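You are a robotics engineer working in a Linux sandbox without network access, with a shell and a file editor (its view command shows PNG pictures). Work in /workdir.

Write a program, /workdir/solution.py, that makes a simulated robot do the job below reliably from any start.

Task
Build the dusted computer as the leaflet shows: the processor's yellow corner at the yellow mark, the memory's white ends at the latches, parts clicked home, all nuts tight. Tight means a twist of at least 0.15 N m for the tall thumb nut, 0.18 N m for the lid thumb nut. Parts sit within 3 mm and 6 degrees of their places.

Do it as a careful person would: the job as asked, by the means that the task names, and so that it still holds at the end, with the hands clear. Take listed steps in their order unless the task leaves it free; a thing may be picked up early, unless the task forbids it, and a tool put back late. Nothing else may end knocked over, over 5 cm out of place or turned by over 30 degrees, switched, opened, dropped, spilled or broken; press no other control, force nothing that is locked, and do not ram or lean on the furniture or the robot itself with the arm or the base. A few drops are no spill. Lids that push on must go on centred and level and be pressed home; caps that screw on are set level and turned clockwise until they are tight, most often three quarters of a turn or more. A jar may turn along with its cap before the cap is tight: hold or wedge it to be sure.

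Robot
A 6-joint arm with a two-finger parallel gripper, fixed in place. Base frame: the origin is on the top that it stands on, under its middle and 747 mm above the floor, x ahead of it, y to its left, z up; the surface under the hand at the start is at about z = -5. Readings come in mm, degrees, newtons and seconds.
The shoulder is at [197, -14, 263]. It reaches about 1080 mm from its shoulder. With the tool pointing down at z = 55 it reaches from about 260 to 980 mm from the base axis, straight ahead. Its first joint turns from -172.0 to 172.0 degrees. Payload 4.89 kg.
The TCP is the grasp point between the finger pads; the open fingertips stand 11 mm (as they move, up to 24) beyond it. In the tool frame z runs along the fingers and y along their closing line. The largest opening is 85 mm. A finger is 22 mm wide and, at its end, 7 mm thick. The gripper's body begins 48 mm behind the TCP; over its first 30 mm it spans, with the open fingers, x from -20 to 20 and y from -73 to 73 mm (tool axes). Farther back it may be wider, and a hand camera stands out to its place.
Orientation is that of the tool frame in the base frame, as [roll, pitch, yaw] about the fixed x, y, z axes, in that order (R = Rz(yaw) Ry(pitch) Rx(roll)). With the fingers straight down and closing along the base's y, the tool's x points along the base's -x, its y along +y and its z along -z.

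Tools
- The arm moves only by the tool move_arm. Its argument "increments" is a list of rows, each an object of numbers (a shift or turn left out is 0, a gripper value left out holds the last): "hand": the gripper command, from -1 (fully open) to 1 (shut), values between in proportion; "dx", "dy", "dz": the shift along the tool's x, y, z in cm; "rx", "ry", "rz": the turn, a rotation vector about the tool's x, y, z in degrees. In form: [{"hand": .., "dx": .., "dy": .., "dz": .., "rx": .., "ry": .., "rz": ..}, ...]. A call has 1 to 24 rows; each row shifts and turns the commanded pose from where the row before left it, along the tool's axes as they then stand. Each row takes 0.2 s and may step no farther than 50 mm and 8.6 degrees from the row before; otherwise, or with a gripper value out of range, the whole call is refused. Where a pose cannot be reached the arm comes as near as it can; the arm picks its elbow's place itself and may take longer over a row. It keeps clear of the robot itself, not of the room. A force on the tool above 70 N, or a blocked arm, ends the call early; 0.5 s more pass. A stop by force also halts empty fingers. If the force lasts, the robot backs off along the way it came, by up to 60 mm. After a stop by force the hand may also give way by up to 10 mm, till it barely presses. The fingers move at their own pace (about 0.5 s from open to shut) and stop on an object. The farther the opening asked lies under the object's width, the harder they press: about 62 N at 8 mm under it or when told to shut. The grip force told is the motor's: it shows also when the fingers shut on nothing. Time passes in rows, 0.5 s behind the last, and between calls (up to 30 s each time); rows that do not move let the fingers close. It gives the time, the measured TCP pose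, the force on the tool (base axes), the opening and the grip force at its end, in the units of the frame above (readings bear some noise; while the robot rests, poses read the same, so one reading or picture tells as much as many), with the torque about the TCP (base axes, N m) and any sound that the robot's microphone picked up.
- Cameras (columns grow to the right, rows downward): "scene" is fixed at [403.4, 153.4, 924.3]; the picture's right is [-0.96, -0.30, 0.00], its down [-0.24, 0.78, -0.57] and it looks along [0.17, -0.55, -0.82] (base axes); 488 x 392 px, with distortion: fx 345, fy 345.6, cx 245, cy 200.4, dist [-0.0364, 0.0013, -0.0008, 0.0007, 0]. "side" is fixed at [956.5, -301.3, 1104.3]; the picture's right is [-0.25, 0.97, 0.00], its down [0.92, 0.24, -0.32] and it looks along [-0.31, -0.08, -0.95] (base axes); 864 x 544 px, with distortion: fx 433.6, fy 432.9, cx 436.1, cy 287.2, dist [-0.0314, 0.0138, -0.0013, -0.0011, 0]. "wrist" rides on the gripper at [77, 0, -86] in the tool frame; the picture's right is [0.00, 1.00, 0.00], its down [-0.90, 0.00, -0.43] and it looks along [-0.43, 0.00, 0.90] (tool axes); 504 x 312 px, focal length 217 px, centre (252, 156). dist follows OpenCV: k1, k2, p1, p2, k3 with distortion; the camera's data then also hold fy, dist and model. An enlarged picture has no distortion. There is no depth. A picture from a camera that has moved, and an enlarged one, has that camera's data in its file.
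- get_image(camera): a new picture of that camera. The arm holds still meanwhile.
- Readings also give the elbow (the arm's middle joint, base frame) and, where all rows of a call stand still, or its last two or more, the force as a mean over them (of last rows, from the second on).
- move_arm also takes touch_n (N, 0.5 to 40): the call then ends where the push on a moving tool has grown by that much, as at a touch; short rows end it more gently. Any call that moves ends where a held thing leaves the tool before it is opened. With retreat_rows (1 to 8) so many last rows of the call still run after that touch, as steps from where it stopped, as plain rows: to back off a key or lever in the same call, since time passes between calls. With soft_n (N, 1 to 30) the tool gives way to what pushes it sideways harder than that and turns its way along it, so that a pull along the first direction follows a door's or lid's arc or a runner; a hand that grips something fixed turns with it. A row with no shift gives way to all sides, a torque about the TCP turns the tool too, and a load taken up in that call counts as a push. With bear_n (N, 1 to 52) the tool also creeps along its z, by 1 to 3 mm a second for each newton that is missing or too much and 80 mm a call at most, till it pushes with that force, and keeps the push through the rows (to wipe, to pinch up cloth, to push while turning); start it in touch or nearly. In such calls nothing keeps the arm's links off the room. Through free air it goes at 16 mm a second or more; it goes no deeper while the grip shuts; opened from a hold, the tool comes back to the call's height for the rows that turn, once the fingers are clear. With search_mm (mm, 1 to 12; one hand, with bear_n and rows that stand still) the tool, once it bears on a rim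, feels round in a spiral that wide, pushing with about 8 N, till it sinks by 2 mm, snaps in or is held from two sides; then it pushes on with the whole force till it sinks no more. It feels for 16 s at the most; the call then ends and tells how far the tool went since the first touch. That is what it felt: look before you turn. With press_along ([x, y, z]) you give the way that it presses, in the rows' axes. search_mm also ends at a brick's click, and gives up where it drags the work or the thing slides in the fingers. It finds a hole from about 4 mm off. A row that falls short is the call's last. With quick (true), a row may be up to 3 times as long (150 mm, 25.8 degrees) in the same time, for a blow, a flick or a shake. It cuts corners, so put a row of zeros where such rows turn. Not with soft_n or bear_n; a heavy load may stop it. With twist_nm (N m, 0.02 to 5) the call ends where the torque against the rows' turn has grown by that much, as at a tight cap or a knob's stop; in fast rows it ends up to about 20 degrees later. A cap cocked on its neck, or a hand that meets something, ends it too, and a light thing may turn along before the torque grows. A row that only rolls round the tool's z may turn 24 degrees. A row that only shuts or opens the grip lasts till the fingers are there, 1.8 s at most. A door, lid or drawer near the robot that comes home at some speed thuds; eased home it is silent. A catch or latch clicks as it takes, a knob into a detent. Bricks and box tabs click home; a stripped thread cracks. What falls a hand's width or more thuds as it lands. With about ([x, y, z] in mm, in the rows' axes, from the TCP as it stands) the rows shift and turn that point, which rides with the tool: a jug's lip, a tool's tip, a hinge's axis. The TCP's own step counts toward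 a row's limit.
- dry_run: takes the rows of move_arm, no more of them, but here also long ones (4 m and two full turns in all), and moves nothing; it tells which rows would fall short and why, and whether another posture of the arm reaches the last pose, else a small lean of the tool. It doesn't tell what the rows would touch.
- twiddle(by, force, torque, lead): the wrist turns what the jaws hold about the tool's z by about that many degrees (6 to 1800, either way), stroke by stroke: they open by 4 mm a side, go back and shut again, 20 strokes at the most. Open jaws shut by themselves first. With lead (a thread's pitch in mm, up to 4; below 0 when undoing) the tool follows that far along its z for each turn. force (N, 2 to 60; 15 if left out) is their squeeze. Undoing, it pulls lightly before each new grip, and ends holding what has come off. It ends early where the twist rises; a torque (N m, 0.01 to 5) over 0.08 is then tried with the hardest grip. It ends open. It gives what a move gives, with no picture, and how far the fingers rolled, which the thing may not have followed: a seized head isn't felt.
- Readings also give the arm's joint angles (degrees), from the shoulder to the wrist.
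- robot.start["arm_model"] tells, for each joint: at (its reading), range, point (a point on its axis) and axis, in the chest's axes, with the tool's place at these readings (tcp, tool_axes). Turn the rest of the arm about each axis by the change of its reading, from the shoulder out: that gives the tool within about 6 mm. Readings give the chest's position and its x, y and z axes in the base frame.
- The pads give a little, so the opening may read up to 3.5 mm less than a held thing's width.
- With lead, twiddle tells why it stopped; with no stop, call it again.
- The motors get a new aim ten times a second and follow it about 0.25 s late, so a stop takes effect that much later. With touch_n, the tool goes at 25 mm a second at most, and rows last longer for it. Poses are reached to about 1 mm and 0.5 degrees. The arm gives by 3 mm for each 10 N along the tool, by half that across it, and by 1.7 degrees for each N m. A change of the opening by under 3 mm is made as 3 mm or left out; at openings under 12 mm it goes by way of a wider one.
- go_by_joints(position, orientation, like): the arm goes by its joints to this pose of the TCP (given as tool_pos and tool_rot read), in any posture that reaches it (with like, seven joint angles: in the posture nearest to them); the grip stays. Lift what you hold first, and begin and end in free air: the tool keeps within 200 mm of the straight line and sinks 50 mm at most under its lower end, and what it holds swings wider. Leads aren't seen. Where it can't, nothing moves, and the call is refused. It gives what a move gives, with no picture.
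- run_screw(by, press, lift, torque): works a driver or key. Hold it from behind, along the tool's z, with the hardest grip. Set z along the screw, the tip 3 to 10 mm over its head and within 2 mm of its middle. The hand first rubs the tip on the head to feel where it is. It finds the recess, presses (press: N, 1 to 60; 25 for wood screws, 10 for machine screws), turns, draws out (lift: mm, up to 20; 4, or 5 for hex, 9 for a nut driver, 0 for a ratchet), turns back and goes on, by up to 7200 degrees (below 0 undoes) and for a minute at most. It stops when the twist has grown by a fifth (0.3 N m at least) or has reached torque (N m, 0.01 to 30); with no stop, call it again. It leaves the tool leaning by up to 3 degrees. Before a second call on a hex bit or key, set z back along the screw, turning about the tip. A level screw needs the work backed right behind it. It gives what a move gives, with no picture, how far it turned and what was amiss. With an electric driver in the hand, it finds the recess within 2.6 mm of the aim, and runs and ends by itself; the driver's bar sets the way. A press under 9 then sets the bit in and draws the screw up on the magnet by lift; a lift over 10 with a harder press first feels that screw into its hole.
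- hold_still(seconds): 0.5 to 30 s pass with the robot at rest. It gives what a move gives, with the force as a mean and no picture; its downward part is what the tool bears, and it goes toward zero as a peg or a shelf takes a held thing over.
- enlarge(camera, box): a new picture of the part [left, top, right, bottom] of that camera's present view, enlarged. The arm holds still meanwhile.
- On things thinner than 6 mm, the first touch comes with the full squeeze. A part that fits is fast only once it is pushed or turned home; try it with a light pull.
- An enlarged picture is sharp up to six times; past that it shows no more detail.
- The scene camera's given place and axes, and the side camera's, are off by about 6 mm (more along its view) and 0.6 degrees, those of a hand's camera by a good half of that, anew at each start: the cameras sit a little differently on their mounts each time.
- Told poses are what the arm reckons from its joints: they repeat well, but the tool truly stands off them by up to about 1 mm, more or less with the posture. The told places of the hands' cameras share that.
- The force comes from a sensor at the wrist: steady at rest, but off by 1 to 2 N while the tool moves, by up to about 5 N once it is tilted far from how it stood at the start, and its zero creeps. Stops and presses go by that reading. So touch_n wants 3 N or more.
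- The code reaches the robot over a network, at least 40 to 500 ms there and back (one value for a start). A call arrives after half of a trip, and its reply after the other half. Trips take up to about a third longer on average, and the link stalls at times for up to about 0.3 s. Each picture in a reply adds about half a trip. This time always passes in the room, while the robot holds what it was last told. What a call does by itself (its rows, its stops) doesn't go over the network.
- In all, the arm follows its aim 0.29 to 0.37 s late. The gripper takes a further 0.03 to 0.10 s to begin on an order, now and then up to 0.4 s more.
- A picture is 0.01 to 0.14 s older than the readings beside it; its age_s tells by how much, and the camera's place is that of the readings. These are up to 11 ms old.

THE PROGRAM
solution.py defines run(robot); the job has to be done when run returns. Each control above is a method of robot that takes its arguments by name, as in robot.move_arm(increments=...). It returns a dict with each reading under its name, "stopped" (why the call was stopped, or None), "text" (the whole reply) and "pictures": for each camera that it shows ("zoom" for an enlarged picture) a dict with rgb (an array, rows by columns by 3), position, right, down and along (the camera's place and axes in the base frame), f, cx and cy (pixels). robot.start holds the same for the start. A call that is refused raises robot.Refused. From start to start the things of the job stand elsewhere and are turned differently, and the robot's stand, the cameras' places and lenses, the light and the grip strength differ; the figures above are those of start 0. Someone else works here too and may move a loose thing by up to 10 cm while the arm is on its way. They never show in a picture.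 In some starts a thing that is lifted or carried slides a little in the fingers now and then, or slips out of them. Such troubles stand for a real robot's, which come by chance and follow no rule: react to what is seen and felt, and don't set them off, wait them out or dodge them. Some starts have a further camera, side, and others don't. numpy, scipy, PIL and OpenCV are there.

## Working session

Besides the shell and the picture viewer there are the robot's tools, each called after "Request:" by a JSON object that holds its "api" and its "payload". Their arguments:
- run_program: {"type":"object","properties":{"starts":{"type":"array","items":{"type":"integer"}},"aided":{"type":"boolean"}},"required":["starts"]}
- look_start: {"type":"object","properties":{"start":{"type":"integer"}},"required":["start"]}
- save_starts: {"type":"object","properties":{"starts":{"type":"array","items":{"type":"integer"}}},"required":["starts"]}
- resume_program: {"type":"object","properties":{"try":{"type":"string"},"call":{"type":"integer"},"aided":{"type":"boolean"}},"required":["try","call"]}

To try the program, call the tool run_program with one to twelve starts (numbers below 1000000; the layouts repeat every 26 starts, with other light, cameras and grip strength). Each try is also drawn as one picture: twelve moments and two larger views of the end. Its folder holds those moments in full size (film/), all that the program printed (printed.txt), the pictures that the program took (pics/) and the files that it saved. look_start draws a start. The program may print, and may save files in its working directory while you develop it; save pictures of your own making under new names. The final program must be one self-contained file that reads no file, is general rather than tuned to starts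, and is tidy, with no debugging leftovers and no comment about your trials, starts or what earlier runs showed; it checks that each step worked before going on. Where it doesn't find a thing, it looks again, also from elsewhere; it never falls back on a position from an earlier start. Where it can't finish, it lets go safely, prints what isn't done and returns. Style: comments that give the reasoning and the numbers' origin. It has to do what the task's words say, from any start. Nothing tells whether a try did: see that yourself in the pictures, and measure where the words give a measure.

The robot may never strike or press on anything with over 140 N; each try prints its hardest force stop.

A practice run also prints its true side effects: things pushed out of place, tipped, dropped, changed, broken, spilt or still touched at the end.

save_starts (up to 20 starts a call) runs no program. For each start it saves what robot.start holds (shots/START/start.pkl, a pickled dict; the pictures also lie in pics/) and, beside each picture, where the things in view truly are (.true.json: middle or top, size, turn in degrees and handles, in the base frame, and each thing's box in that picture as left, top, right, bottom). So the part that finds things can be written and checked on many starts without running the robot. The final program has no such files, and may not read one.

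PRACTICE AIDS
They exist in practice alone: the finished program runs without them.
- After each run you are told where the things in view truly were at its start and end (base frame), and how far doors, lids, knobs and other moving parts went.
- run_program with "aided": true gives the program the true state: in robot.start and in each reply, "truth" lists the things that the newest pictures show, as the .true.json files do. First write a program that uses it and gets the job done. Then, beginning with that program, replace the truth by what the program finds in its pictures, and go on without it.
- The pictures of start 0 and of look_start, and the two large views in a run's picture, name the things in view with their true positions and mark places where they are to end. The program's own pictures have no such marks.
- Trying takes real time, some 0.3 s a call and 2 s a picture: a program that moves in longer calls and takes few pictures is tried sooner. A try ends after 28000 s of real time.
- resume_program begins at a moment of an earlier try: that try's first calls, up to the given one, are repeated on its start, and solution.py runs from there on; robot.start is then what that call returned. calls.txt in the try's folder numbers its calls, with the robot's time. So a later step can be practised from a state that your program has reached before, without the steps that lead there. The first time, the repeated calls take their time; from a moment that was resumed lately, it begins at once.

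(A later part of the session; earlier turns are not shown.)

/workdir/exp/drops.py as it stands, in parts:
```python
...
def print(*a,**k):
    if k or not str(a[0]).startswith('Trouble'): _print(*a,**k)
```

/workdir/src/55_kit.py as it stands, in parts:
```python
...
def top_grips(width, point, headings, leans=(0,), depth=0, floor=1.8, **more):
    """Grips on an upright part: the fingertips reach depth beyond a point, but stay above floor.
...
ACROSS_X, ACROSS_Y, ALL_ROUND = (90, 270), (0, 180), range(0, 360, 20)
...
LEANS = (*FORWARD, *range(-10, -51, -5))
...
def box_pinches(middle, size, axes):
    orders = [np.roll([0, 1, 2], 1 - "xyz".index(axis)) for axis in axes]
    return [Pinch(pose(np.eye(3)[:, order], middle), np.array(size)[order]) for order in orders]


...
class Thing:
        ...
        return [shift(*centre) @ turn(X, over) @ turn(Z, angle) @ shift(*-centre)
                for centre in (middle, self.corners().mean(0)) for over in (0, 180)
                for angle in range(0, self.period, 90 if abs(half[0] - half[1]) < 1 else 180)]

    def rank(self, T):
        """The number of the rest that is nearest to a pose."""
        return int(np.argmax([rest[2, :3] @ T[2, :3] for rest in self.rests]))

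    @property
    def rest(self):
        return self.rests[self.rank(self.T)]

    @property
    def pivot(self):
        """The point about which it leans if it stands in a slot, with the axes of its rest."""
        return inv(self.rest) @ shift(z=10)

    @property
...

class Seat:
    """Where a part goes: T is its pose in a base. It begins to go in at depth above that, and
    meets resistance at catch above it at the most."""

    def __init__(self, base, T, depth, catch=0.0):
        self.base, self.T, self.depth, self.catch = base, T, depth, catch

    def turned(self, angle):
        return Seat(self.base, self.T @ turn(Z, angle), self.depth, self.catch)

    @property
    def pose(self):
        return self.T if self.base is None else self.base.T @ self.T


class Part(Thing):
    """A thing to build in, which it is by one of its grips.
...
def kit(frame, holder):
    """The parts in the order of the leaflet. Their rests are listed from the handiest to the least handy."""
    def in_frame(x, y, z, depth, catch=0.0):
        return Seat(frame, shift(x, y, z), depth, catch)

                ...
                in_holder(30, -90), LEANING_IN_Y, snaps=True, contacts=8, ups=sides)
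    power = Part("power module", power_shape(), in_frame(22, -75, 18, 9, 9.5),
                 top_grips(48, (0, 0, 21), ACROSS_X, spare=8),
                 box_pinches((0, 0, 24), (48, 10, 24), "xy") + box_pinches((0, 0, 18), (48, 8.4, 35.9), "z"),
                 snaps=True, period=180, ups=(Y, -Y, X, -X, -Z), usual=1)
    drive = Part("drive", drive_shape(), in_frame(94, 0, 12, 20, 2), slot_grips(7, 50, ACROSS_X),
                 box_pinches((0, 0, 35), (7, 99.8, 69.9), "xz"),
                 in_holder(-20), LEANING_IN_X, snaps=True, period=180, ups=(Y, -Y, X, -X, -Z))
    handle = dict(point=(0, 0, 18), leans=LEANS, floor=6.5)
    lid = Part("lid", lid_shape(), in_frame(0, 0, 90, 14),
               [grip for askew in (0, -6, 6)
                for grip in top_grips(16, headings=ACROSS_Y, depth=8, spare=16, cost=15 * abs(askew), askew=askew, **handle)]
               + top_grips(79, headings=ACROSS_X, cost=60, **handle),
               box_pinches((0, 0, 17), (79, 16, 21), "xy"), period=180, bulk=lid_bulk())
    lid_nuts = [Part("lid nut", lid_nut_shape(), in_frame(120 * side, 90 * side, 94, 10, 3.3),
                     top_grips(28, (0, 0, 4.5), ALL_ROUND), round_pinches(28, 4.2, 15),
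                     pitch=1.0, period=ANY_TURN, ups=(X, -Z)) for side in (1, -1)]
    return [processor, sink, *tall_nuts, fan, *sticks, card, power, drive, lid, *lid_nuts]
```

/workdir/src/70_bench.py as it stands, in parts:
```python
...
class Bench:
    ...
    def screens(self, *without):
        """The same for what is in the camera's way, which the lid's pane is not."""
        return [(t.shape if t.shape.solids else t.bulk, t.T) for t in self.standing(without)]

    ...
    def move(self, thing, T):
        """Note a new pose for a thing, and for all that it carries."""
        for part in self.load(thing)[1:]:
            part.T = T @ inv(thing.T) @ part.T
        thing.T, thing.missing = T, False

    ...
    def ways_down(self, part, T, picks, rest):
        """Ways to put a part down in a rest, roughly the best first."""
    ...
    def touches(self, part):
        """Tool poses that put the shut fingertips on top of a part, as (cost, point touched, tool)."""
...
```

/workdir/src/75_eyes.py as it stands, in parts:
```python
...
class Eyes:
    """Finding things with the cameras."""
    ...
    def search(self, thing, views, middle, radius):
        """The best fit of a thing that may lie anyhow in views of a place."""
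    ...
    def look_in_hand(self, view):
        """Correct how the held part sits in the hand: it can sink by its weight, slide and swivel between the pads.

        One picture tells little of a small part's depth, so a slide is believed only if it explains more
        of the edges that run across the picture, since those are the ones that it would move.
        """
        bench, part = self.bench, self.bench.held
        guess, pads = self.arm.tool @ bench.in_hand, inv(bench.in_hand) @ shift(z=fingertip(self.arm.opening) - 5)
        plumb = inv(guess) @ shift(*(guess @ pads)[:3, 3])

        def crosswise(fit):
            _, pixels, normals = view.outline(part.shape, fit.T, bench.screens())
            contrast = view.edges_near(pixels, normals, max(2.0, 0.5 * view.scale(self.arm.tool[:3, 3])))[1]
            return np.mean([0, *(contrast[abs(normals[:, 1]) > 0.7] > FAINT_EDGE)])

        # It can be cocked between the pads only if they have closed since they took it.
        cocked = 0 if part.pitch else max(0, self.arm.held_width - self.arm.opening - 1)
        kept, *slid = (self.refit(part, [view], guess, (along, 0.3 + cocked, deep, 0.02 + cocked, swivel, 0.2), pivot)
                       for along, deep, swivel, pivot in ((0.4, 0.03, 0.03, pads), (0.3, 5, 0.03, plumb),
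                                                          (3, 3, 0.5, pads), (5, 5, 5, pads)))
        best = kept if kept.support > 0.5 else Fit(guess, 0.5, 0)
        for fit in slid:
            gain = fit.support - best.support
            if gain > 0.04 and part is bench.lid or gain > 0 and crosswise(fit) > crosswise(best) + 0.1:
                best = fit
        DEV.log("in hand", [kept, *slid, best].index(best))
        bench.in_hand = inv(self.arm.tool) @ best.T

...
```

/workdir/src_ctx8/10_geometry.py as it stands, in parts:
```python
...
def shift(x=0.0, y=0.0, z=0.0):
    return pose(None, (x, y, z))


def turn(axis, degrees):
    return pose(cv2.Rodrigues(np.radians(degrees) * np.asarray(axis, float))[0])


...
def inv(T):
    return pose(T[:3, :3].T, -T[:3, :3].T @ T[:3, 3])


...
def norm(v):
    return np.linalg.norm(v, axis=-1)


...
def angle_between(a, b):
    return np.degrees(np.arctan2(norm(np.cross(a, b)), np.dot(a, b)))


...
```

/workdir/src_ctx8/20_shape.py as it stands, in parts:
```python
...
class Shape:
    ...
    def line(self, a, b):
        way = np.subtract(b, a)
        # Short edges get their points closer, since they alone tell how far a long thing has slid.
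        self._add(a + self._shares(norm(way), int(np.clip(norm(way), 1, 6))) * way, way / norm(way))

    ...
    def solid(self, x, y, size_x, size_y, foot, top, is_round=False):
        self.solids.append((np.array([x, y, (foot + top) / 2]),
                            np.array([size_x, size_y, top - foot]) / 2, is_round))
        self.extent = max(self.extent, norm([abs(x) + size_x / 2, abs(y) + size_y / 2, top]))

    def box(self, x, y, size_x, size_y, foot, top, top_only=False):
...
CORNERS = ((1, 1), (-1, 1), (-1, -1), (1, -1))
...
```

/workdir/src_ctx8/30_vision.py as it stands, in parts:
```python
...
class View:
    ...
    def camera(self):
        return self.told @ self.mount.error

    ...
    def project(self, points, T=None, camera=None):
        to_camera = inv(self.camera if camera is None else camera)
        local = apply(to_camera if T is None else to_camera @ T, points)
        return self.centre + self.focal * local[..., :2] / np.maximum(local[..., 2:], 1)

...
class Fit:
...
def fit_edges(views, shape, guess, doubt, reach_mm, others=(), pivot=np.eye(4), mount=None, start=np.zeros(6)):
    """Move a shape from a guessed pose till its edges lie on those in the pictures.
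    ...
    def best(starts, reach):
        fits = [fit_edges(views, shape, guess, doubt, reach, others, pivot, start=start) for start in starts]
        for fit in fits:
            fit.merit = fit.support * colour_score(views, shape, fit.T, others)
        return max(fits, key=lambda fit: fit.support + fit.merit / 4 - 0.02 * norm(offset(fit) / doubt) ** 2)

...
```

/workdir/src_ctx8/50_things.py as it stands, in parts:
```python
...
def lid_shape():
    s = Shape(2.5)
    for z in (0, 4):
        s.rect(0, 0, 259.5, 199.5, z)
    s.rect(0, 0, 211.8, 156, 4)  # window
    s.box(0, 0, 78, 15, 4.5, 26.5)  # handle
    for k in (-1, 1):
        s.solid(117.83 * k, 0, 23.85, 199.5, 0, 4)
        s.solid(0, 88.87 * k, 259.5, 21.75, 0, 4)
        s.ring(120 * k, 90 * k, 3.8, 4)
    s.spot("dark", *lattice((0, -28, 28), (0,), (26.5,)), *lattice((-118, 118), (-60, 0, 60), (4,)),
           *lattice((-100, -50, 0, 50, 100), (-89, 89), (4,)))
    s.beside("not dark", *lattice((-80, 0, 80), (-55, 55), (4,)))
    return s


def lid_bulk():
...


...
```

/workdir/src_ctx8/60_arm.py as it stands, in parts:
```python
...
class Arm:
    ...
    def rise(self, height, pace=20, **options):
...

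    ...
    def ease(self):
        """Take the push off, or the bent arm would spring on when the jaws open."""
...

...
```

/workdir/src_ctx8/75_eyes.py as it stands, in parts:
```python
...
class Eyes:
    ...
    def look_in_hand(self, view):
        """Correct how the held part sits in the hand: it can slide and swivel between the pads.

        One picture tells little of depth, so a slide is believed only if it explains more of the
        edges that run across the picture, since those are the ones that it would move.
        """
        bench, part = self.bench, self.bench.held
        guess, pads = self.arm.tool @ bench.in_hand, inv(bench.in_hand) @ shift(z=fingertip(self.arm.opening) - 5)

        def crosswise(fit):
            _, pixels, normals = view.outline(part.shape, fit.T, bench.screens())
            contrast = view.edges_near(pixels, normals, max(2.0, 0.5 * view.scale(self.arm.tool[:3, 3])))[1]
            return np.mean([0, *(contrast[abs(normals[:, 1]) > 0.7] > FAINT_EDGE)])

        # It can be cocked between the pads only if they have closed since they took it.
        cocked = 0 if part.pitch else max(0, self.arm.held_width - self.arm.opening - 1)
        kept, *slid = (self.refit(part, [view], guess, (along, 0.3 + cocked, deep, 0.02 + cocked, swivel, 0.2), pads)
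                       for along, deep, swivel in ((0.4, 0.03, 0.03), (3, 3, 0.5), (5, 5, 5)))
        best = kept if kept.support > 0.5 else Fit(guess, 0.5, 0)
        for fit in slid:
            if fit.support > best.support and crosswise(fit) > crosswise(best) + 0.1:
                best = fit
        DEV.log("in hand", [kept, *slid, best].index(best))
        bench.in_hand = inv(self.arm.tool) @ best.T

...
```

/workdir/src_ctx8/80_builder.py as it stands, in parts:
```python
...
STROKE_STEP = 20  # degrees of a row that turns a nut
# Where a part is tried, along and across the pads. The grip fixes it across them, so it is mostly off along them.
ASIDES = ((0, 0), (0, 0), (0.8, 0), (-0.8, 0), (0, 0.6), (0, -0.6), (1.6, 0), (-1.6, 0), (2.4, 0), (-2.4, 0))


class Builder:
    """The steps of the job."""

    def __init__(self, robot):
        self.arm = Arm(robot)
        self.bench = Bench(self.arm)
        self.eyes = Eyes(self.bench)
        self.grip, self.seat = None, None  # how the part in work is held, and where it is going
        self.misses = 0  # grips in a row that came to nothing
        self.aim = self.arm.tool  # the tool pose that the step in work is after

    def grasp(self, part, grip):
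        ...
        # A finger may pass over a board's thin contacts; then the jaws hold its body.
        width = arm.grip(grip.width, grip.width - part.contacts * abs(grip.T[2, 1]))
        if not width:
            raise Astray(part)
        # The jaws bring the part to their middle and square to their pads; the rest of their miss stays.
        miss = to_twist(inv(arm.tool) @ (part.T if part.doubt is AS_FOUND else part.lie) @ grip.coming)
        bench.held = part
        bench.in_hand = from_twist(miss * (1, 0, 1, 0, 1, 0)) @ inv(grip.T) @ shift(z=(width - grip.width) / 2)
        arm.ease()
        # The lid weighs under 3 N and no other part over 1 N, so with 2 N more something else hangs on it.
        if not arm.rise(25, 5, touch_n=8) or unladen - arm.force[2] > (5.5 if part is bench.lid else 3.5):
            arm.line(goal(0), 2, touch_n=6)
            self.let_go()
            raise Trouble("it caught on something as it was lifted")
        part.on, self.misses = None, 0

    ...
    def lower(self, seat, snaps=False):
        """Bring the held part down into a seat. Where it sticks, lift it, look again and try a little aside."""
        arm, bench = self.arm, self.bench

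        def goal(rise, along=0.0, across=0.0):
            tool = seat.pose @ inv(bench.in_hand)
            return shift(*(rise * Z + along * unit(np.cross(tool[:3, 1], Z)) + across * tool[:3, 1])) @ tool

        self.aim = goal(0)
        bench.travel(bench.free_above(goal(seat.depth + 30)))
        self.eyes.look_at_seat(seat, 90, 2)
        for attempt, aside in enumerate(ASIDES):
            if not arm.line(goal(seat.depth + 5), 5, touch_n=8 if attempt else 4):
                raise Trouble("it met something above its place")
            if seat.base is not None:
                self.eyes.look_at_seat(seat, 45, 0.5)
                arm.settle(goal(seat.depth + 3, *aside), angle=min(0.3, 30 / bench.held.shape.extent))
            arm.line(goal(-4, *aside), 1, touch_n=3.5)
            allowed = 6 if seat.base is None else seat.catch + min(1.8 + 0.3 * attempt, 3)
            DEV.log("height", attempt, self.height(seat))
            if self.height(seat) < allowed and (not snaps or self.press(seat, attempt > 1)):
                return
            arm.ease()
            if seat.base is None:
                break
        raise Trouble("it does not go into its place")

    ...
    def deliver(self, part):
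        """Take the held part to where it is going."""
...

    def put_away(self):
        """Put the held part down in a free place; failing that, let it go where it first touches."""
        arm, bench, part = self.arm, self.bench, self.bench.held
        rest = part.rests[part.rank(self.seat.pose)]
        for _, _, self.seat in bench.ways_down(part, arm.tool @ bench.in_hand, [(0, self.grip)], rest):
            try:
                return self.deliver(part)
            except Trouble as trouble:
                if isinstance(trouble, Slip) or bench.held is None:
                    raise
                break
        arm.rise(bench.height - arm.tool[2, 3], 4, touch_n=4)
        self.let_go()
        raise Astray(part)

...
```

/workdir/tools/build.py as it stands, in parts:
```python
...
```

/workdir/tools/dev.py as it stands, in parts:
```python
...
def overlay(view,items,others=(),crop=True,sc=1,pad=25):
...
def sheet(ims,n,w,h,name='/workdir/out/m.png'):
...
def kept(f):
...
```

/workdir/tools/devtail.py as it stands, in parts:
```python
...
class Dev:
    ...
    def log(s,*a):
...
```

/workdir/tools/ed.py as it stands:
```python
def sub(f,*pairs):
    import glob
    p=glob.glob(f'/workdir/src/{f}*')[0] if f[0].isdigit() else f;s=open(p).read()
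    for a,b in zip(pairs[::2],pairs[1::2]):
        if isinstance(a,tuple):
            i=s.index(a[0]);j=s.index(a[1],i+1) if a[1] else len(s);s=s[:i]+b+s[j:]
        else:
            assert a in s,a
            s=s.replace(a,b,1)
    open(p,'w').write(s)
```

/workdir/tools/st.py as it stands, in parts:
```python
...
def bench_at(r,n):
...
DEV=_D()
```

```bash
cd /workdir && cat > /tmp/h1.py <<'E'
exec(open('/workdir/tools/st.py').read())
ims=[]
for f,k in [('037_start145/v0987_look',-1),('037_start145/v0990_look',-1),('037_start145/v1002_seat',-1),('037_start130/v0979_seat',-1)]:
    V,I,O=kept(f'/workdir/runs/{f}.pkl')
    ims.append(overlay(V[k],I[:1],(),False,1 if V[k].rgb.shape[1]>900 else 2,60));print(V[k].rgb.shape)
sheet(ims,2,950,600)
E
python3 /tmp/h1.py
```

```text
(312, 504, 3)
(312, 504, 3)
(624, 1008, 3)
(624, 1008, 3)
```

View /workdir/out/m.png

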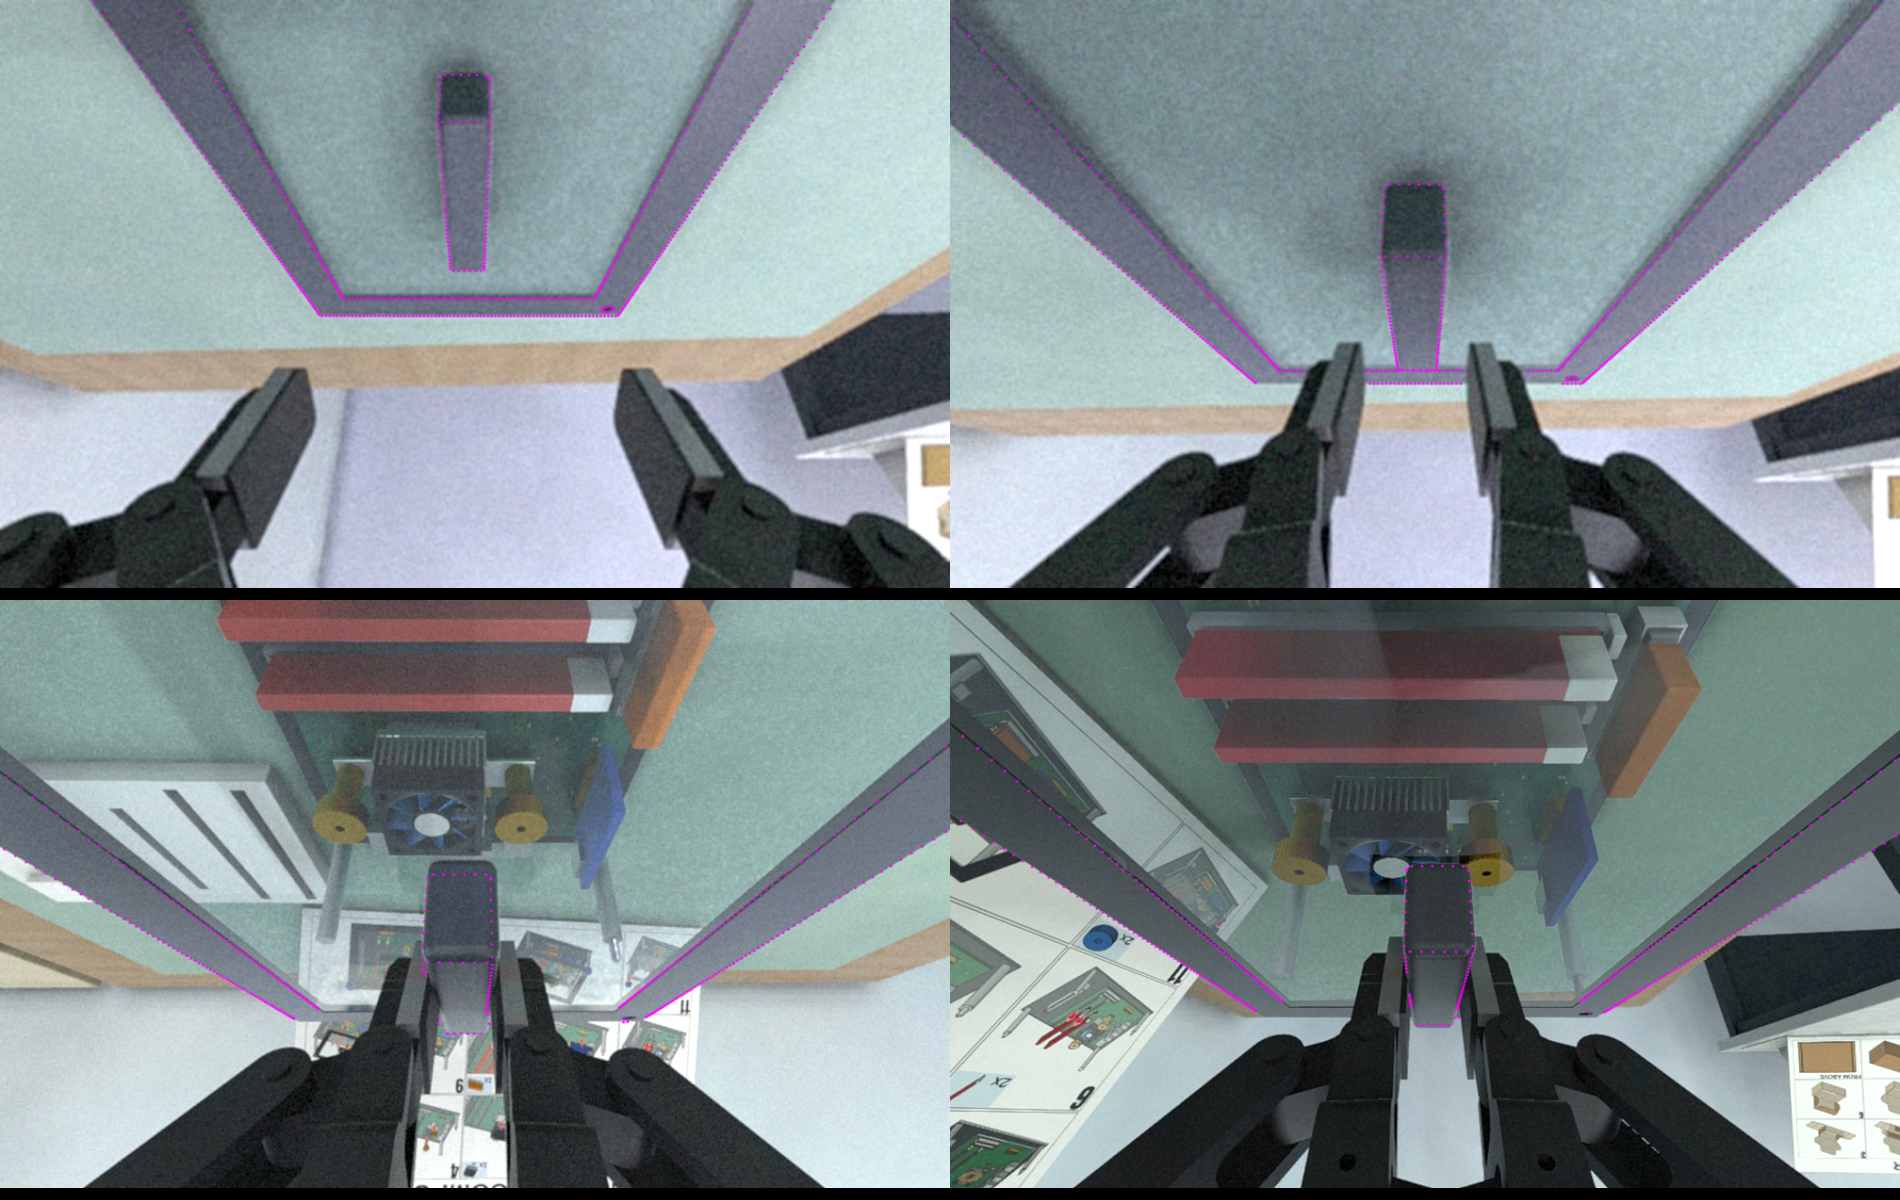

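```bash
cd /workdir && sed -n 12,62p src/20_shape.py | grep -A9 "def line\|def box"; cat > tools/lidfit.py <<'E'
"in-hand lid fits from wrong guesses, against the logged truth"
exec(open('/workdir/tools/st.py').read())
import re
DEV.log=lambda *a:None
def cases():
  for f in sorted(glob.glob('runs/03[267]_*/log.txt')):
    L=open(f).read().split('\n');r=f.split('/')[1];k=0
    for i,l in enumerate(L):
        m=re.match(r'(\d+) in hand',l)
        if m and ' refit lid <' in L[i-1] and ' refit frame' in L[i+1]:
            k+=1
            if k!=2: continue
            g=lambda l:(np.array(re.search('<(.*?)\|',l)[1].split(),float),np.array(re.search(r'err \[(.*?)\]',l)[1].split(),float))
            p,e=g(L[i-1]);yield r,int(m[1]),p-e+g(L[i+1])[1]
for r,c,true in cases():
    V,I,O=kept(f'runs/{r}/v{c:04d}_seat.pkl');b=bench_at(r,c);v=V[0];T=I[0][1].copy();T[:3,3]=true
    b.arm.tool=v.camera@inv(b.arm.lens);b.arm.opening=b.arm.held_width=16;b.held=b.lid;o=[]
    for d in ((0,0,0),(2.5,0,0),(-2.5,0,0),(0,0,4.5)):
        b.in_hand=inv(b.arm.tool)@T@shift(*d);Eyes(b).look_in_hand(v);o.append((inv(T)@b.arm.tool@b.in_hand)[:3,3])
    s=np.sign((inv(T)@v.camera)[0,3])
    print(r[:3],r[9:],'lean %2.0f'%angle_between(b.arm.tool[:3,2],-Z),*['%5.1f %4.1f %4.1f |'%(s*x[0],x[1],x[2]) for x in o],'%.2f'%fit_edges([v],b.lid.shape,b.arm.tool@b.in_hand,(.01,)*6,.5,b.screens()).support,flush=True)
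E
python3 tools/lidfit.py 2>&1 | grep -v -i "warn\|g=lam"
```

```text
    def line(self, a, b):
        way = np.subtract(b, a)
        # Short edges get their points closer, since they alone tell how far a long thing has slid.
        self._add(a + self._shares(norm(way), int(np.clip(norm(way), 1, 6))) * way, way / norm(way))

    def loop(self, corners):
        for a, b in zip(corners, corners[1:] + corners[:1]):
            self.line(a, b)

    def rect(self, x, y, size_x, size_y, z):
--
    def box(self, x, y, size_x, size_y, foot, top, top_only=False):
        self.solid(x, y, size_x, size_y, foot, top)
        self.rect(x, y, size_x, size_y, top)
        if not top_only:
            self.rect(x, y, size_x, size_y, foot)
            for i, j in CORNERS:
                corner = (x + i * size_x / 2, y + j * size_y / 2)
                self.line(corner + (foot,), corner + (top,))

    def rod(self, x, y, radius, foot, top, top_only=False):
032 116 lean 20   0.2 -0.9 -0.2 |   0.3 -0.9 -0.2 |   0.3 -0.9 -0.2 |   0.2 -0.9 -0.2 | 0.86
032 122 lean 35  -0.1 -0.8  0.5 |   2.7 -0.8  0.5 |  -2.5 -0.8  0.4 |   0.2 -0.8  0.5 | 0.87
032 125 lean 30  -0.9  0.1 -0.0 |  -0.9  0.1 -0.0 |  -0.8  0.1 -0.0 |  -0.1  0.1  0.0 | 0.81
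032 126 lean 35  -0.6 -0.4  0.4 |   2.0  0.1  0.4 |  -4.9 -0.5  0.5 |  -0.6 -0.5  0.5 | 0.84
032 127 lean 15  -2.5 -0.1 -0.4 |  -1.5 -0.2 -0.3 |  -1.6 -0.2 -0.2 |  -2.5 -0.1 -0.4 | 0.81
032 129 lean 15  -0.9  0.2  0.3 |  -1.0  0.2  0.3 |  -0.9  0.2  0.3 |  -1.0  0.2  0.3 | 0.84
036 114 lean 35  -0.3  0.4  0.2 |  -2.8  0.3  0.2 |   2.2  0.4  0.2 |  -0.3  0.4  0.2 | 0.85
036 117 lean 25   0.3  0.6 -0.1 |  -2.2  0.8 -0.1 |  -0.7  0.5 -0.2 |  -0.8  0.4 -0.2 | 0.76
036 120 lean 35  -0.3 -0.8 -0.5 |   2.6 -0.8 -0.5 |  -1.8 -0.5 -0.5 |  -0.3 -0.8 -0.5 | 0.87
036 123 lean 35  -0.1  0.0  0.1 |   2.3  0.1  0.1 |  -0.3  0.1  0.1 |  -0.1 -0.0  0.1 | 0.87
036 125 lean 30  -0.8  0.5 -0.4 |  -0.7  0.5 -0.4 |  -0.7  0.5 -0.4 |  -0.8  0.5 -0.5 | 0.94
036 129 lean 15   0.4 -0.8  0.2 |   0.4 -0.8  0.3 |   0.4 -0.8  0.3 |   0.4 -0.8  0.4 | 0.89
037 130 lean 35   0.4  0.5 -0.2 |   2.4  0.6 -0.2 |  -2.6  0.7 -0.2 |  -0.1  0.6 -0.2 | 0.89
037 131 lean 45   0.1  0.8 -0.8 |  -1.4 -0.8 -2.8 |   0.3  0.8 -0.9 |   0.3  0.7 -1.0 | 0.84
037 132 lean 35   0.7 -0.2 -0.8 |   1.8 -0.5 -1.1 |  -3.1 -1.8 -2.7 |   0.7 -0.2 -0.8 | 0.69
037 138 lean  0  -0.3 -0.3 -0.8 |  -0.4 -0.3 -0.8 |  -0.4 -0.3 -0.8 |  -0.1 -0.1 -0.6 | 0.79
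037 144 lean 40   0.1 -0.0  0.5 |  -2.3 -0.1  0.5 |   2.4 -0.1  0.5 |   0.1 -0.0  0.5 | 0.88
037 145 lean 35  -1.9  0.5  0.7 |   0.6  0.5  0.7 |  -2.6  0.7  0.7 |   0.3  0.8  0.7 | 0.77
```

```bash
cd /workdir && cat > /tmp/e1.py <<'E'
exec(open('/workdir/tools/ed.py').read())
sub('20','''    def line(self, a, b):
        way = np.subtract(b, a)''','''    def line(self, a, b, least=1):
        way = np.subtract(b, a)''','int(np.clip(norm(way), 1, 6))','max(least, min(int(norm(way)), 6))')
sub('50','''    s.box(0, 0, 78, 15, 4.5, 26.5)  # handle
    for k in (-1, 1):
''','''    # The handle is a rounded bar. Its ends get many points: a hand that holds it sees no other edges across it.
    s.solid(0, 0, 77, 15, 4.5, 27)
    for i, j in CORNERS:
        s.line((38 * i, 8 * j, 7), (38 * i, 8 * j, 25), 18)
    for k in (-1, 1):
        s.line((39.6 * k, -5.5, 4.9), (39.6 * k, 5.5, 4.9), 30)
        s.line((38.6 * k, -5.5, 27.8), (38.6 * k, 5.5, 27.8), 10)
        for z in (6.5, 25.8):
            s.line((-37, 8 * k, z), (37, 8 * k, z))
''')
E
python3 /tmp/e1.py; python3 tools/lidfit.py 2>&1 | grep -v -i "warn\|g=lam"
```

```text
032 116 lean 20   0.1 -1.0 -0.2 |   0.1 -1.1 -0.3 |   0.1 -1.1 -0.3 |   0.1 -1.0 -0.2 | 0.80
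032 122 lean 35  -0.5 -0.8  0.4 |   0.7 -0.7  0.4 |  -2.1 -0.9  0.4 |  -0.3 -0.8  0.5 | 0.91
032 125 lean 30  -0.9  0.2  0.1 |  -2.3  0.3  0.1 |  -1.0  0.2  0.0 |  -0.9  0.2  0.1 | 0.87
032 126 lean 35  -0.4 -0.7  0.6 |   1.9 -0.5  0.5 |  -0.4 -0.7  0.6 |  -0.4 -0.7  0.6 | 0.88
032 127 lean 15  -0.3  0.1 -0.3 |  -0.3  0.1 -0.3 |  -0.3  0.1 -0.3 |  -0.3  0.1 -0.3 | 0.79
032 129 lean 15  -0.2  0.0  0.2 |  -0.1  0.1  0.4 |  -0.1  0.1  0.4 |  -0.2  0.0  0.2 | 0.80
036 114 lean 35  -0.3  0.5  0.2 |  -1.8  0.6  0.2 |  -0.4  0.5  0.2 |  -0.3  0.4  0.2 | 0.87
036 117 lean 25  -0.6  0.7 -0.1 |  -0.6  0.7 -0.1 |  -0.6  0.7 -0.1 |  -0.6  0.7 -0.1 | 0.78
036 120 lean 35   0.7 -0.8 -0.5 |   1.1 -0.8 -0.5 |  -1.9 -0.9 -0.5 |  -0.5 -0.8 -0.5 | 0.90
036 123 lean 35  -0.2 -0.2  0.1 |  -1.6  0.0  0.1 |  -1.9 -0.0  0.1 |  -0.4  0.0  0.1 | 0.87
036 125 lean 30  -0.8  0.5 -0.5 |  -0.8  0.5 -0.4 |  -0.8  0.5 -0.4 |  -0.8  0.5 -0.5 | 0.95
036 129 lean 15   0.5 -0.8  0.3 |   0.5 -0.8  0.3 |   0.5 -0.8  0.3 |   0.5 -0.8  0.3 | 0.88
037 130 lean 35  -0.4  0.6 -0.2 |  -0.4  0.3 -0.3 |  -0.4  0.3 -0.3 |  -0.5  0.7 -0.3 | 0.84
037 131 lean 45   0.4  0.3 -1.1 |  -2.7 -2.4 -4.2 |   1.8 -1.0 -2.7 |   0.4  0.3 -1.1 | 0.91
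037 132 lean 35   0.2 -0.6 -1.3 |   1.9 -0.5 -1.2 |  -3.1 -1.8 -2.7 |  -0.0 -0.6 -1.2 | 0.65
037 138 lean  0  -0.1 -0.3 -0.8 |  -0.1 -0.3 -0.7 |  -0.1 -0.3 -0.7 |  -0.1 -0.3 -0.8 | 0.81
037 144 lean 40  -1.9  0.2  0.5 |  -2.0  0.1  0.5 |   2.5  0.0  0.5 |   0.3 -0.1  0.5 | 0.87
037 145 lean 35  -1.4  0.3  0.6 |  -1.4  0.3  0.6 |  -1.4  0.3  0.6 |  -1.4  0.3  0.6 | 0.82
```

```bash
cd /workdir && sed -n '1,/yield/p' tools/lidfit.py > /tmp/h1.py && cat >> /tmp/h1.py <<'E'
ims=[]
for r,c,true in cases():
    if r[9:] not in ('120','123','144','132','131','122'): continue
    V,I,O=kept(f'runs/{r}/v{c:04d}_seat.pkl');v=V[0];T=I[0][1].copy();T[:3,3]=true
    im=overlay(v,[(lid_shape(),T)],(),False,3);u=(3*v.project(np.array([[0,0,20.]]),T)[0]).astype(int)
    ims.append(im[max(0,u[1]-480):u[1]+220,u[0]-200:u[0]+200]);print(r,v.rgb.shape)
sheet(ims,6,320,560)
E
python3 /tmp/h1.py 2>/dev/null
```

```text
032_start122 (624, 1008, 3)
036_start120 (624, 1008, 3)
036_start123 (624, 1008, 3)
037_start131 (624, 1008, 3)
037_start132 (624, 1008, 3)
037_start144 (624, 1008, 3)
```

View /workdir/out/m.png

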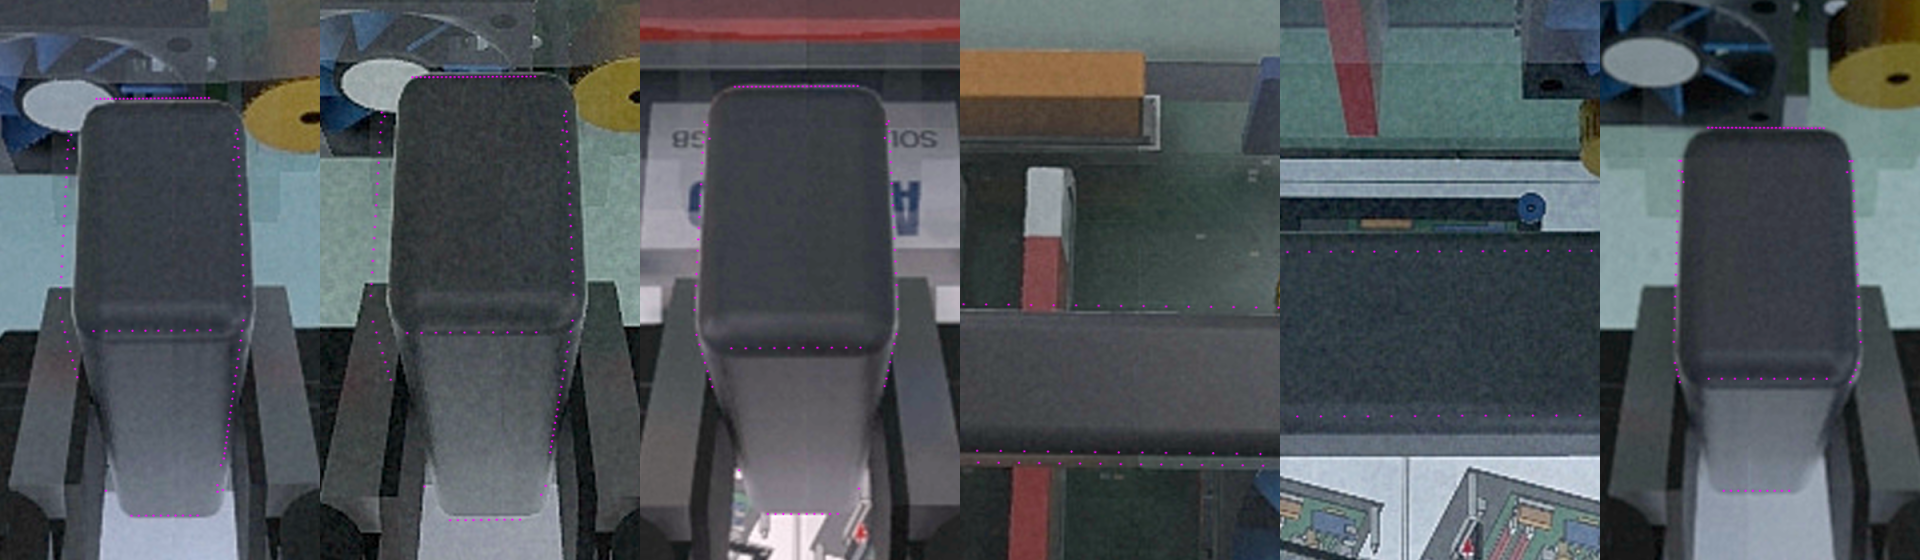

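```bash
cd /workdir && cat > /tmp/e1.py <<'E'
exec(open('/workdir/tools/ed.py').read())
sub('75','''            gain = fit.support - best.support
            if gain > 0.04 and part is bench.lid or gain > 0 and crosswise(fit) > crosswise(best) + 0.1:
''','''            if fit.support > best.support and crosswise(fit) > crosswise(best) + 0.1:
''','''        One picture tells little of a small part's depth, so a slide is believed only if it explains more
        of the edges that run across the picture, since those are the ones that it would move.''','''        One picture tells little of depth, so a slide is believed only if it explains more of the
        edges that run across the picture, since those are the ones that it would move.''')
E
python3 /tmp/e1.py; python3 tools/lidfit.py 2>&1 | grep -v -i "warn\|g=lam"; awk '$1>=1288 && $1<=1332' runs/037_start145/log.txt | grep -v " check " | cut -c1-150 | tail -8
```

```text
032 116 lean 20   0.2 -1.0 -0.1 |   0.1 -1.1 -0.3 |   0.1 -1.1 -0.3 |   0.1 -1.0 -0.2 | 0.80
032 122 lean 35  -0.5 -0.8  0.4 |   2.3 -0.3  0.2 |  -3.1 -0.9  0.4 |  -0.3 -0.8  0.5 | 0.91
032 125 lean 30  -0.0  0.2  0.0 |  -2.5  0.3  0.0 |   2.6  0.0 -0.0 |  -0.9  0.2  0.1 | 0.87
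032 126 lean 35  -0.6 -0.9  0.5 |   1.9 -0.5  0.5 |  -2.7 -1.1  0.2 |  -0.4 -0.7  0.6 | 0.88
032 127 lean 15  -0.1  0.0 -0.0 |  -0.3  0.1 -0.3 |  -0.3  0.1 -0.3 |   0.4  0.1 -0.6 | 0.73
032 129 lean 15  -0.3  0.3  0.1 |  -0.1  0.1  0.4 |  -0.1  0.1  0.4 |  -0.2  0.0  0.2 | 0.80
036 114 lean 35  -0.3  0.5  0.2 |  -2.4  0.8 -0.1 |   2.2  0.1  0.2 |  -0.3  0.4  0.2 | 0.87
036 117 lean 25  -0.6  0.7 -0.1 |  -0.6  0.7 -0.1 |  -0.6  0.7 -0.1 |  -0.6  0.7 -0.1 | 0.78
036 120 lean 35   0.7 -0.8 -0.5 |   3.2 -0.5 -0.5 |  -1.8 -1.0 -0.5 |  -0.5 -0.8 -0.5 | 0.90
036 123 lean 35  -0.2 -0.2  0.1 |   2.6 -0.0 -0.0 |  -2.5 -0.0  0.0 |  -0.4  0.0  0.1 | 0.87
036 125 lean 30  -0.8  0.5 -0.5 |  -0.8  0.5 -0.4 |  -0.8  0.5 -0.4 |  -0.8  0.5 -0.5 | 0.95
036 129 lean 15   0.5 -0.8  0.2 |   0.5 -0.8  0.3 |   0.5 -0.8  0.3 |   0.4 -0.8  0.3 | 0.81
037 130 lean 35   0.4  0.3 -0.3 |   3.1 -0.0 -0.5 |  -2.1  0.5 -0.3 |  -0.5  0.7 -0.3 | 0.84
037 131 lean 45   0.1  0.7 -0.7 |  -2.8  0.7 -0.8 |   3.2  0.7 -0.7 |   0.4  0.3 -1.1 | 0.91
037 132 lean 35   0.8 -0.2 -0.8 |   1.9 -0.5 -1.2 |  -3.1 -1.8 -2.7 |  -0.0 -0.6 -1.2 | 0.65
037 138 lean  0  -0.1 -0.3 -0.8 |  -0.1 -0.3 -0.7 |  -0.1 -0.3 -0.7 |  -0.1 -0.3 -0.8 | 0.81
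037 144 lean 40  -0.1 -0.1  0.1 |  -2.7  0.1  0.2 |   2.3 -0.4  0.1 |   0.3 -0.1  0.5 | 0.87
037 145 lean 35  -0.3 -0.1  0.2 |   2.1  0.1  0.3 |  -2.6  0.2  0.1 |  -0.2  0.4  0.1 | 0.57
1325   . move_ 7 t1348 <28.2 -30.6 284.2|-0.3 -39.8 -75.3> F [-0.00 0.70 -3.80] w 16.00 53.70
1328 ===== stock real 1371
1329   . move_ 24 touch_n=4 t1355 <28.3 -31.2 188.4|-0.3 -39.8 -75.2> F [-0.20 0.40 -2.60] w 16.00 54.00
1330   . move_ 24 touch_n=4 t1359 <28.3 -31.7 142.7|-0.3 -39.9 -75.5> F [-0.00 0.60 -2.70] w 16.00 53.70 stopped in row 14: the force on the tool chan
1331   . move_ 1 t1360 <24.3 -21.8 177.6|179.9 -4.8 -75.2> F [-0.00 0.50 -0.40] w 32.40 0.00
1331 TROUBLE lid the lid was not where it should be
1331 ===== lid real 1382
1332   . move_ 1 t1361 <24.3 -21.8 177.6|179.9 -4.8 -75.2> F [-0.10 0.50 -0.40] w 85.20 0.00
```

```bash
cd /workdir && cat > /tmp/e1.py <<'E'
exec(open('/workdir/tools/ed.py').read())
sub('80',('    def put_away(self):','        arm.rise(bench.height - arm.tool[2, 3]'),'''    def put_away(self):
        """Put the held part down in a free place, or else back where it was; failing that, where it first touches."""
        arm, bench, part = self.arm, self.bench, self.bench.held
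        ways = bench.ways_down(part, arm.tool @ bench.in_hand, [(0, self.grip)], part.rests[part.rank(self.seat.pose)])
        self.seat = next((seat for _, _, seat in ways), Seat(None, part.T, 0))
        try:
            return self.deliver(part)
        except Trouble as trouble:
            if isinstance(trouble, Slip) or bench.held is None:
                raise
''','''        arm.ease()
        # The lid weighs''','''        part.T = arm.tool @ bench.in_hand
        arm.ease()
        # The lid weighs''',
'        for attempt, aside in enumerate(ASIDES):','        for attempt, aside in enumerate(seat.slack * ASIDES):',
('# Where a part is tried','\n\n\nclass Builder'),'''# Where a part is tried, along and across the pads. The grip fixes it across them, so it is mostly off along them.
ASIDES = np.array([(0, 0), (0, 0), (1, 0), (-1, 0), (0, 0.7), (0, -0.7), (2, 0), (-2, 0), (3, 0), (-3, 0)])''')
sub('55',('class Seat:','    @property\n    def pose'),'''class Seat:
    """Where a part goes: T is its pose in a base. It begins to go in at depth above that, and meets
    resistance at catch above it at the most. slack is the span of the places from which it finds its way in."""

    def __init__(self, base, T, depth, catch=0.0, slack=0.8):
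        self.base, self.T, self.depth, self.catch, self.slack = base, T, depth, catch, slack

    def turned(self, angle):
        return Seat(self.base, self.T @ turn(Z, angle), self.depth, self.catch, self.slack)

''','''    def in_frame(x, y, z, depth, catch=0.0):
        return Seat(frame, shift(x, y, z), depth, catch)''','''    def in_frame(x, y, z, *depths, **more):
        return Seat(frame, shift(x, y, z), *depths, **more)''',
('    handle = dict(point','    lid_nuts = '),'''    by_handle = [grip for askew in (0, -6, 6) for grip in top_grips(
        16, (0, 0, 18), ACROSS_Y, LEANS, depth=8, floor=6.5, spare=16, cost=15 * abs(askew), askew=askew)]
    lid = Part("lid", lid_shape(), in_frame(0, 0, 90, 14, slack=1.5),
               by_handle + top_grips(79, (0, 0, 18), ACROSS_X, LEANS, floor=6.5, cost=60),
               box_pinches((0, 0, 17), (79, 16, 21), "xy"), period=180, bulk=lid_bulk())
'''))
E
python3 /tmp/e1.py 2>&1 | tail -3; sed -i "s/^'''))$/''')/" /tmp/e1.py; python3 /tmp/e1.py; grep -h "w 7[0-9]\.\|w 8[0-2]\." runs/037_start13[12]/log.txt | grep touch_n=8 | cut -c1-140 | head -3; ls runs/037_start130/state11*; grep -n "^ *11\(14\|15\|16\|17\)\b" runs/037_start130/calls.txt | cut -c1-150; sed -n 50,85p tools/devtail.py
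```

```text
    '''))
        ^
SyntaxError: unmatched ')'
1252   . move_ 5 touch_n=8 t1912 <-324.4 -6.9 23.7|0.2 0.1 -66.0> F [0.20 -2.70 -3.80] w 80.00 59.60
815   . move_ 5 touch_n=8 t1176 <-358.1 -44.1 25.4|0.5 0.3 -83.7> F [-0.30 -0.80 -2.90] w 80.10 68.50
runs/037_start130/state1102.pkl
runs/037_start130/state1116.pkl
runs/037_start130/state1155.pkl
1114:1114 1303.3 s move_arm
1115:1115 1305.0 s move_arm
1116:1116 1306.9 s move_arm
1117:1117 1308.2 s move_arm
        pickle.dump(dict(views=[dict(jpg=cv2.imencode('.jpg',v.rgb,[1,96,cv2.IMWRITE_JPEG_SAMPLING_FACTOR,0x111111])[1],told=v.told,f=v.focal,c=v.centre,blinds=[(b.solids,T) for b,T in v.blinds]) for v in views],error=views[0].mount.error,mat=views[0].mount.mat,cast=views[0].mount.cast,items=[(t.name,T) for t,T in items],others=[(b.solids,T) for b,T in others]),open('v%04d_%s.pkl'%(s.n,name.replace(' ','')),'wb'))
    def seen(s,what,thing,fit,*a):
        e=''
        L=s.truth.get(s.NAMES.get(thing.name,thing.name))
        if L and fit.T is not None:
            m=apply(fit.T,(0,0,L[0]['size'][2]/2));t=min(L,key=lambda t:norm(m-t['centre']));e='err '+s.fmt(m-t['centre'])
        s.log(what,thing.name,fit.T,'sup',fit.support,fit.count,'merit',fit.merit,e,*a)
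    def mark(s,label,builder):
        b=s.bench;a=b.arm
        st=dict(wall=b.walls[-1][1],missing=[t.missing for t in (b.frame,b.holder,b.leaflet,*b.parts)],doubt=[p.doubt for p in b.parts],n=s.n,error=a.mount.error,mat=a.mount.mat,cast=a.mount.cast,lens=a.told_lens,height=b.height,T=[t.T for t in (b.frame,b.holder,b.leaflet,*b.parts)],built=[p.built for p in b.parts],on=[p.on and p.on.name for p in b.parts],free=getattr(b,'mat',None))
        pickle.dump(st,open('state%04d.pkl'%s.n,'wb'));s.log('=====',label,'real %d'%(time.time()-s.t0))
    def restore(s,builder):
        s.bench=b=builder.bench;a=b.arm
        if not STATE: return False
        st=pickle.loads(zlib.decompress(base64.b64decode(STATE)));s.n+=st['n'];a.mount.cast=st.get('cast',a.mount.cast)
        a.mount.error,a.mount.mat,a.told_lens,b.height,b.mat=st['error'],st['mat'],st['lens'],st['height'],st['free'];b.walls.append((wall_shape(),st['wall']))
        for t,T in zip((b.frame,b.holder,b.leaflet,*b.parts),st['T']): t.T=T;t.missing=T is None
        for t,m in zip((b.frame,b.holder,b.leaflet,*b.parts),st.get('missing',())): t.missing=m
        for p,d in zip(b.parts,st.get('doubt',())): p.doubt=AS_FOUND if d[2:]==AS_FOUND[2:] else d
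        for p,x in zip(b.parts,st['built']): p.built=x
        N={t.name:t for t in (b.frame,b.holder,b.parts[1])}
        for k,p in enumerate(b.parts): p.on=N.get(st['on'][k]) if 'on' in st else p.seat.base if p.built else b.holder if p.berth else None
        return True
DEV=Dev()
_run=run
def run(robot):
    try: _run(DEV.wrap(robot))
    except Exception: DEV.log(traceback.format_exc());print(traceback.format_exc()[-700:])
    DEV.log('end real',time.time()-DEV.t0)
```

```bash
cd /workdir && python3 tools/build.py runs/037_start130/state1116.pkl
```

```text
2504 lines
```

Request:
{"api": "resume_program", "payload": {"try": "037_start130", "call": 1116, "aided": true}}

```text
start 130: the program ran to its end; ended at 2521 s after 953 calls; force stops 3, the hardest at 70 N; side effects: none; picture: runs/038_start130/film.png
truly, at the start (base frame, mm): computer frame middle [602.0, -449.0, 47.0], turned 127.0 degrees; processor middle [290.0, -174.0, 22.0], turned 133.0 degrees; heat sink middle [782.0, -345.0, 10.0], turned -52.0 degrees; window lid middle [843.0, -692.0, 9.0], turned 127.0 degrees; tall thumb nut middle [547.0, -182.0, 6.0], turned -175.0 degrees; tall thumb nut middle [598.0, -137.0, 6.0], turned 117.0 degrees; cooling fan middle [913.0, -514.0, 2.0], turned -162.0 degrees; memory stick middle [451.0, -289.0, 15.0], turned 133.0 degrees; memory stick middle [424.0, -259.0, 15.0], turned 133.0 degrees; network card middle [359.0, -190.0, 23.0], turned 43.0 degrees; power module middle [522.0, -114.0, 1.0], turned 109.0 degrees; solid state drive middle [394.0, -227.0, 33.0], turned 133.0 degrees; lid thumb nut middle [500.0, -36.0, 3.0], turned 118.0 degrees; lid thumb nut middle [450.0, -83.0, 3.0], turned -10.0 degrees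; leaflet middle [374.0, -582.0, 128.0], turned 138.0 degrees; parts holder middle [380.0, -213.0, 8.0], turned 133.0 degrees
truly, at the end (base frame, mm): computer frame middle [601.0, -449.0, 47.0], turned 127.0 degrees; processor middle [611.0, -492.0, 18.0], turned 127.0 degrees; heat sink middle [610.0, -492.0, 36.0], turned -54.0 degrees; window lid middle [602.0, -449.0, 99.0], turned 127.0 degrees; tall thumb nut middle [576.0, -518.0, 42.0], turned 32.0 degrees; tall thumb nut middle [646.0, -465.0, 42.0], turned 136.0 degrees; cooling fan middle [610.0, -492.0, 52.0], turned 127.0 degrees; memory stick middle [581.0, -442.0, 30.0], turned 127.0 degrees; memory stick middle [565.0, -421.0, 30.0], turned 127.0 degrees; network card middle [693.0, -455.0, 38.0], turned 127.0 degrees; power module middle [648.0, -386.0, 31.0], turned -53.0 degrees; solid state drive middle [545.0, -374.0, 42.0], turned 127.0 degrees; lid thumb nut middle [457.0, -407.0, 97.0], turned -22.0 degrees; lid thumb nut middle [574.0, -168.0, 8.0], turned 131.0 degrees; parts holder middle [380.0, -212.0, 8.0], turned 133.0 degrees
solution.py:2339: UserWarning: Gimbal lock detected. Setting third angle to zero since it is not possible to uniquely determine all angles.
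  DEV.log("way", _, self.grip.T, self.seat.T)
Trouble with the lid nut: the lid nut was not where it should be.
Trouble with the lid nut: the lid nut was not where it should be.
Trouble with the lid nut: the lid nut was not where it should be.
Trouble with the lid nut: it slipped out of the fingers.
Trouble with the lid nut: the arm was stopped on its way.
Trouble with the lid nut: the arm was stopped on its way.
Trouble with the lid nut: the arm was stopped on its way.
Trouble with the lid nut: the arm was stopped on its way.
Trouble with the lid nut: the arm was stopped on its way.
Trouble with the lid nut: the lid nut was not where it should be.
Stopped, because the lid nut could not be built in. Not done: lid nut.
```

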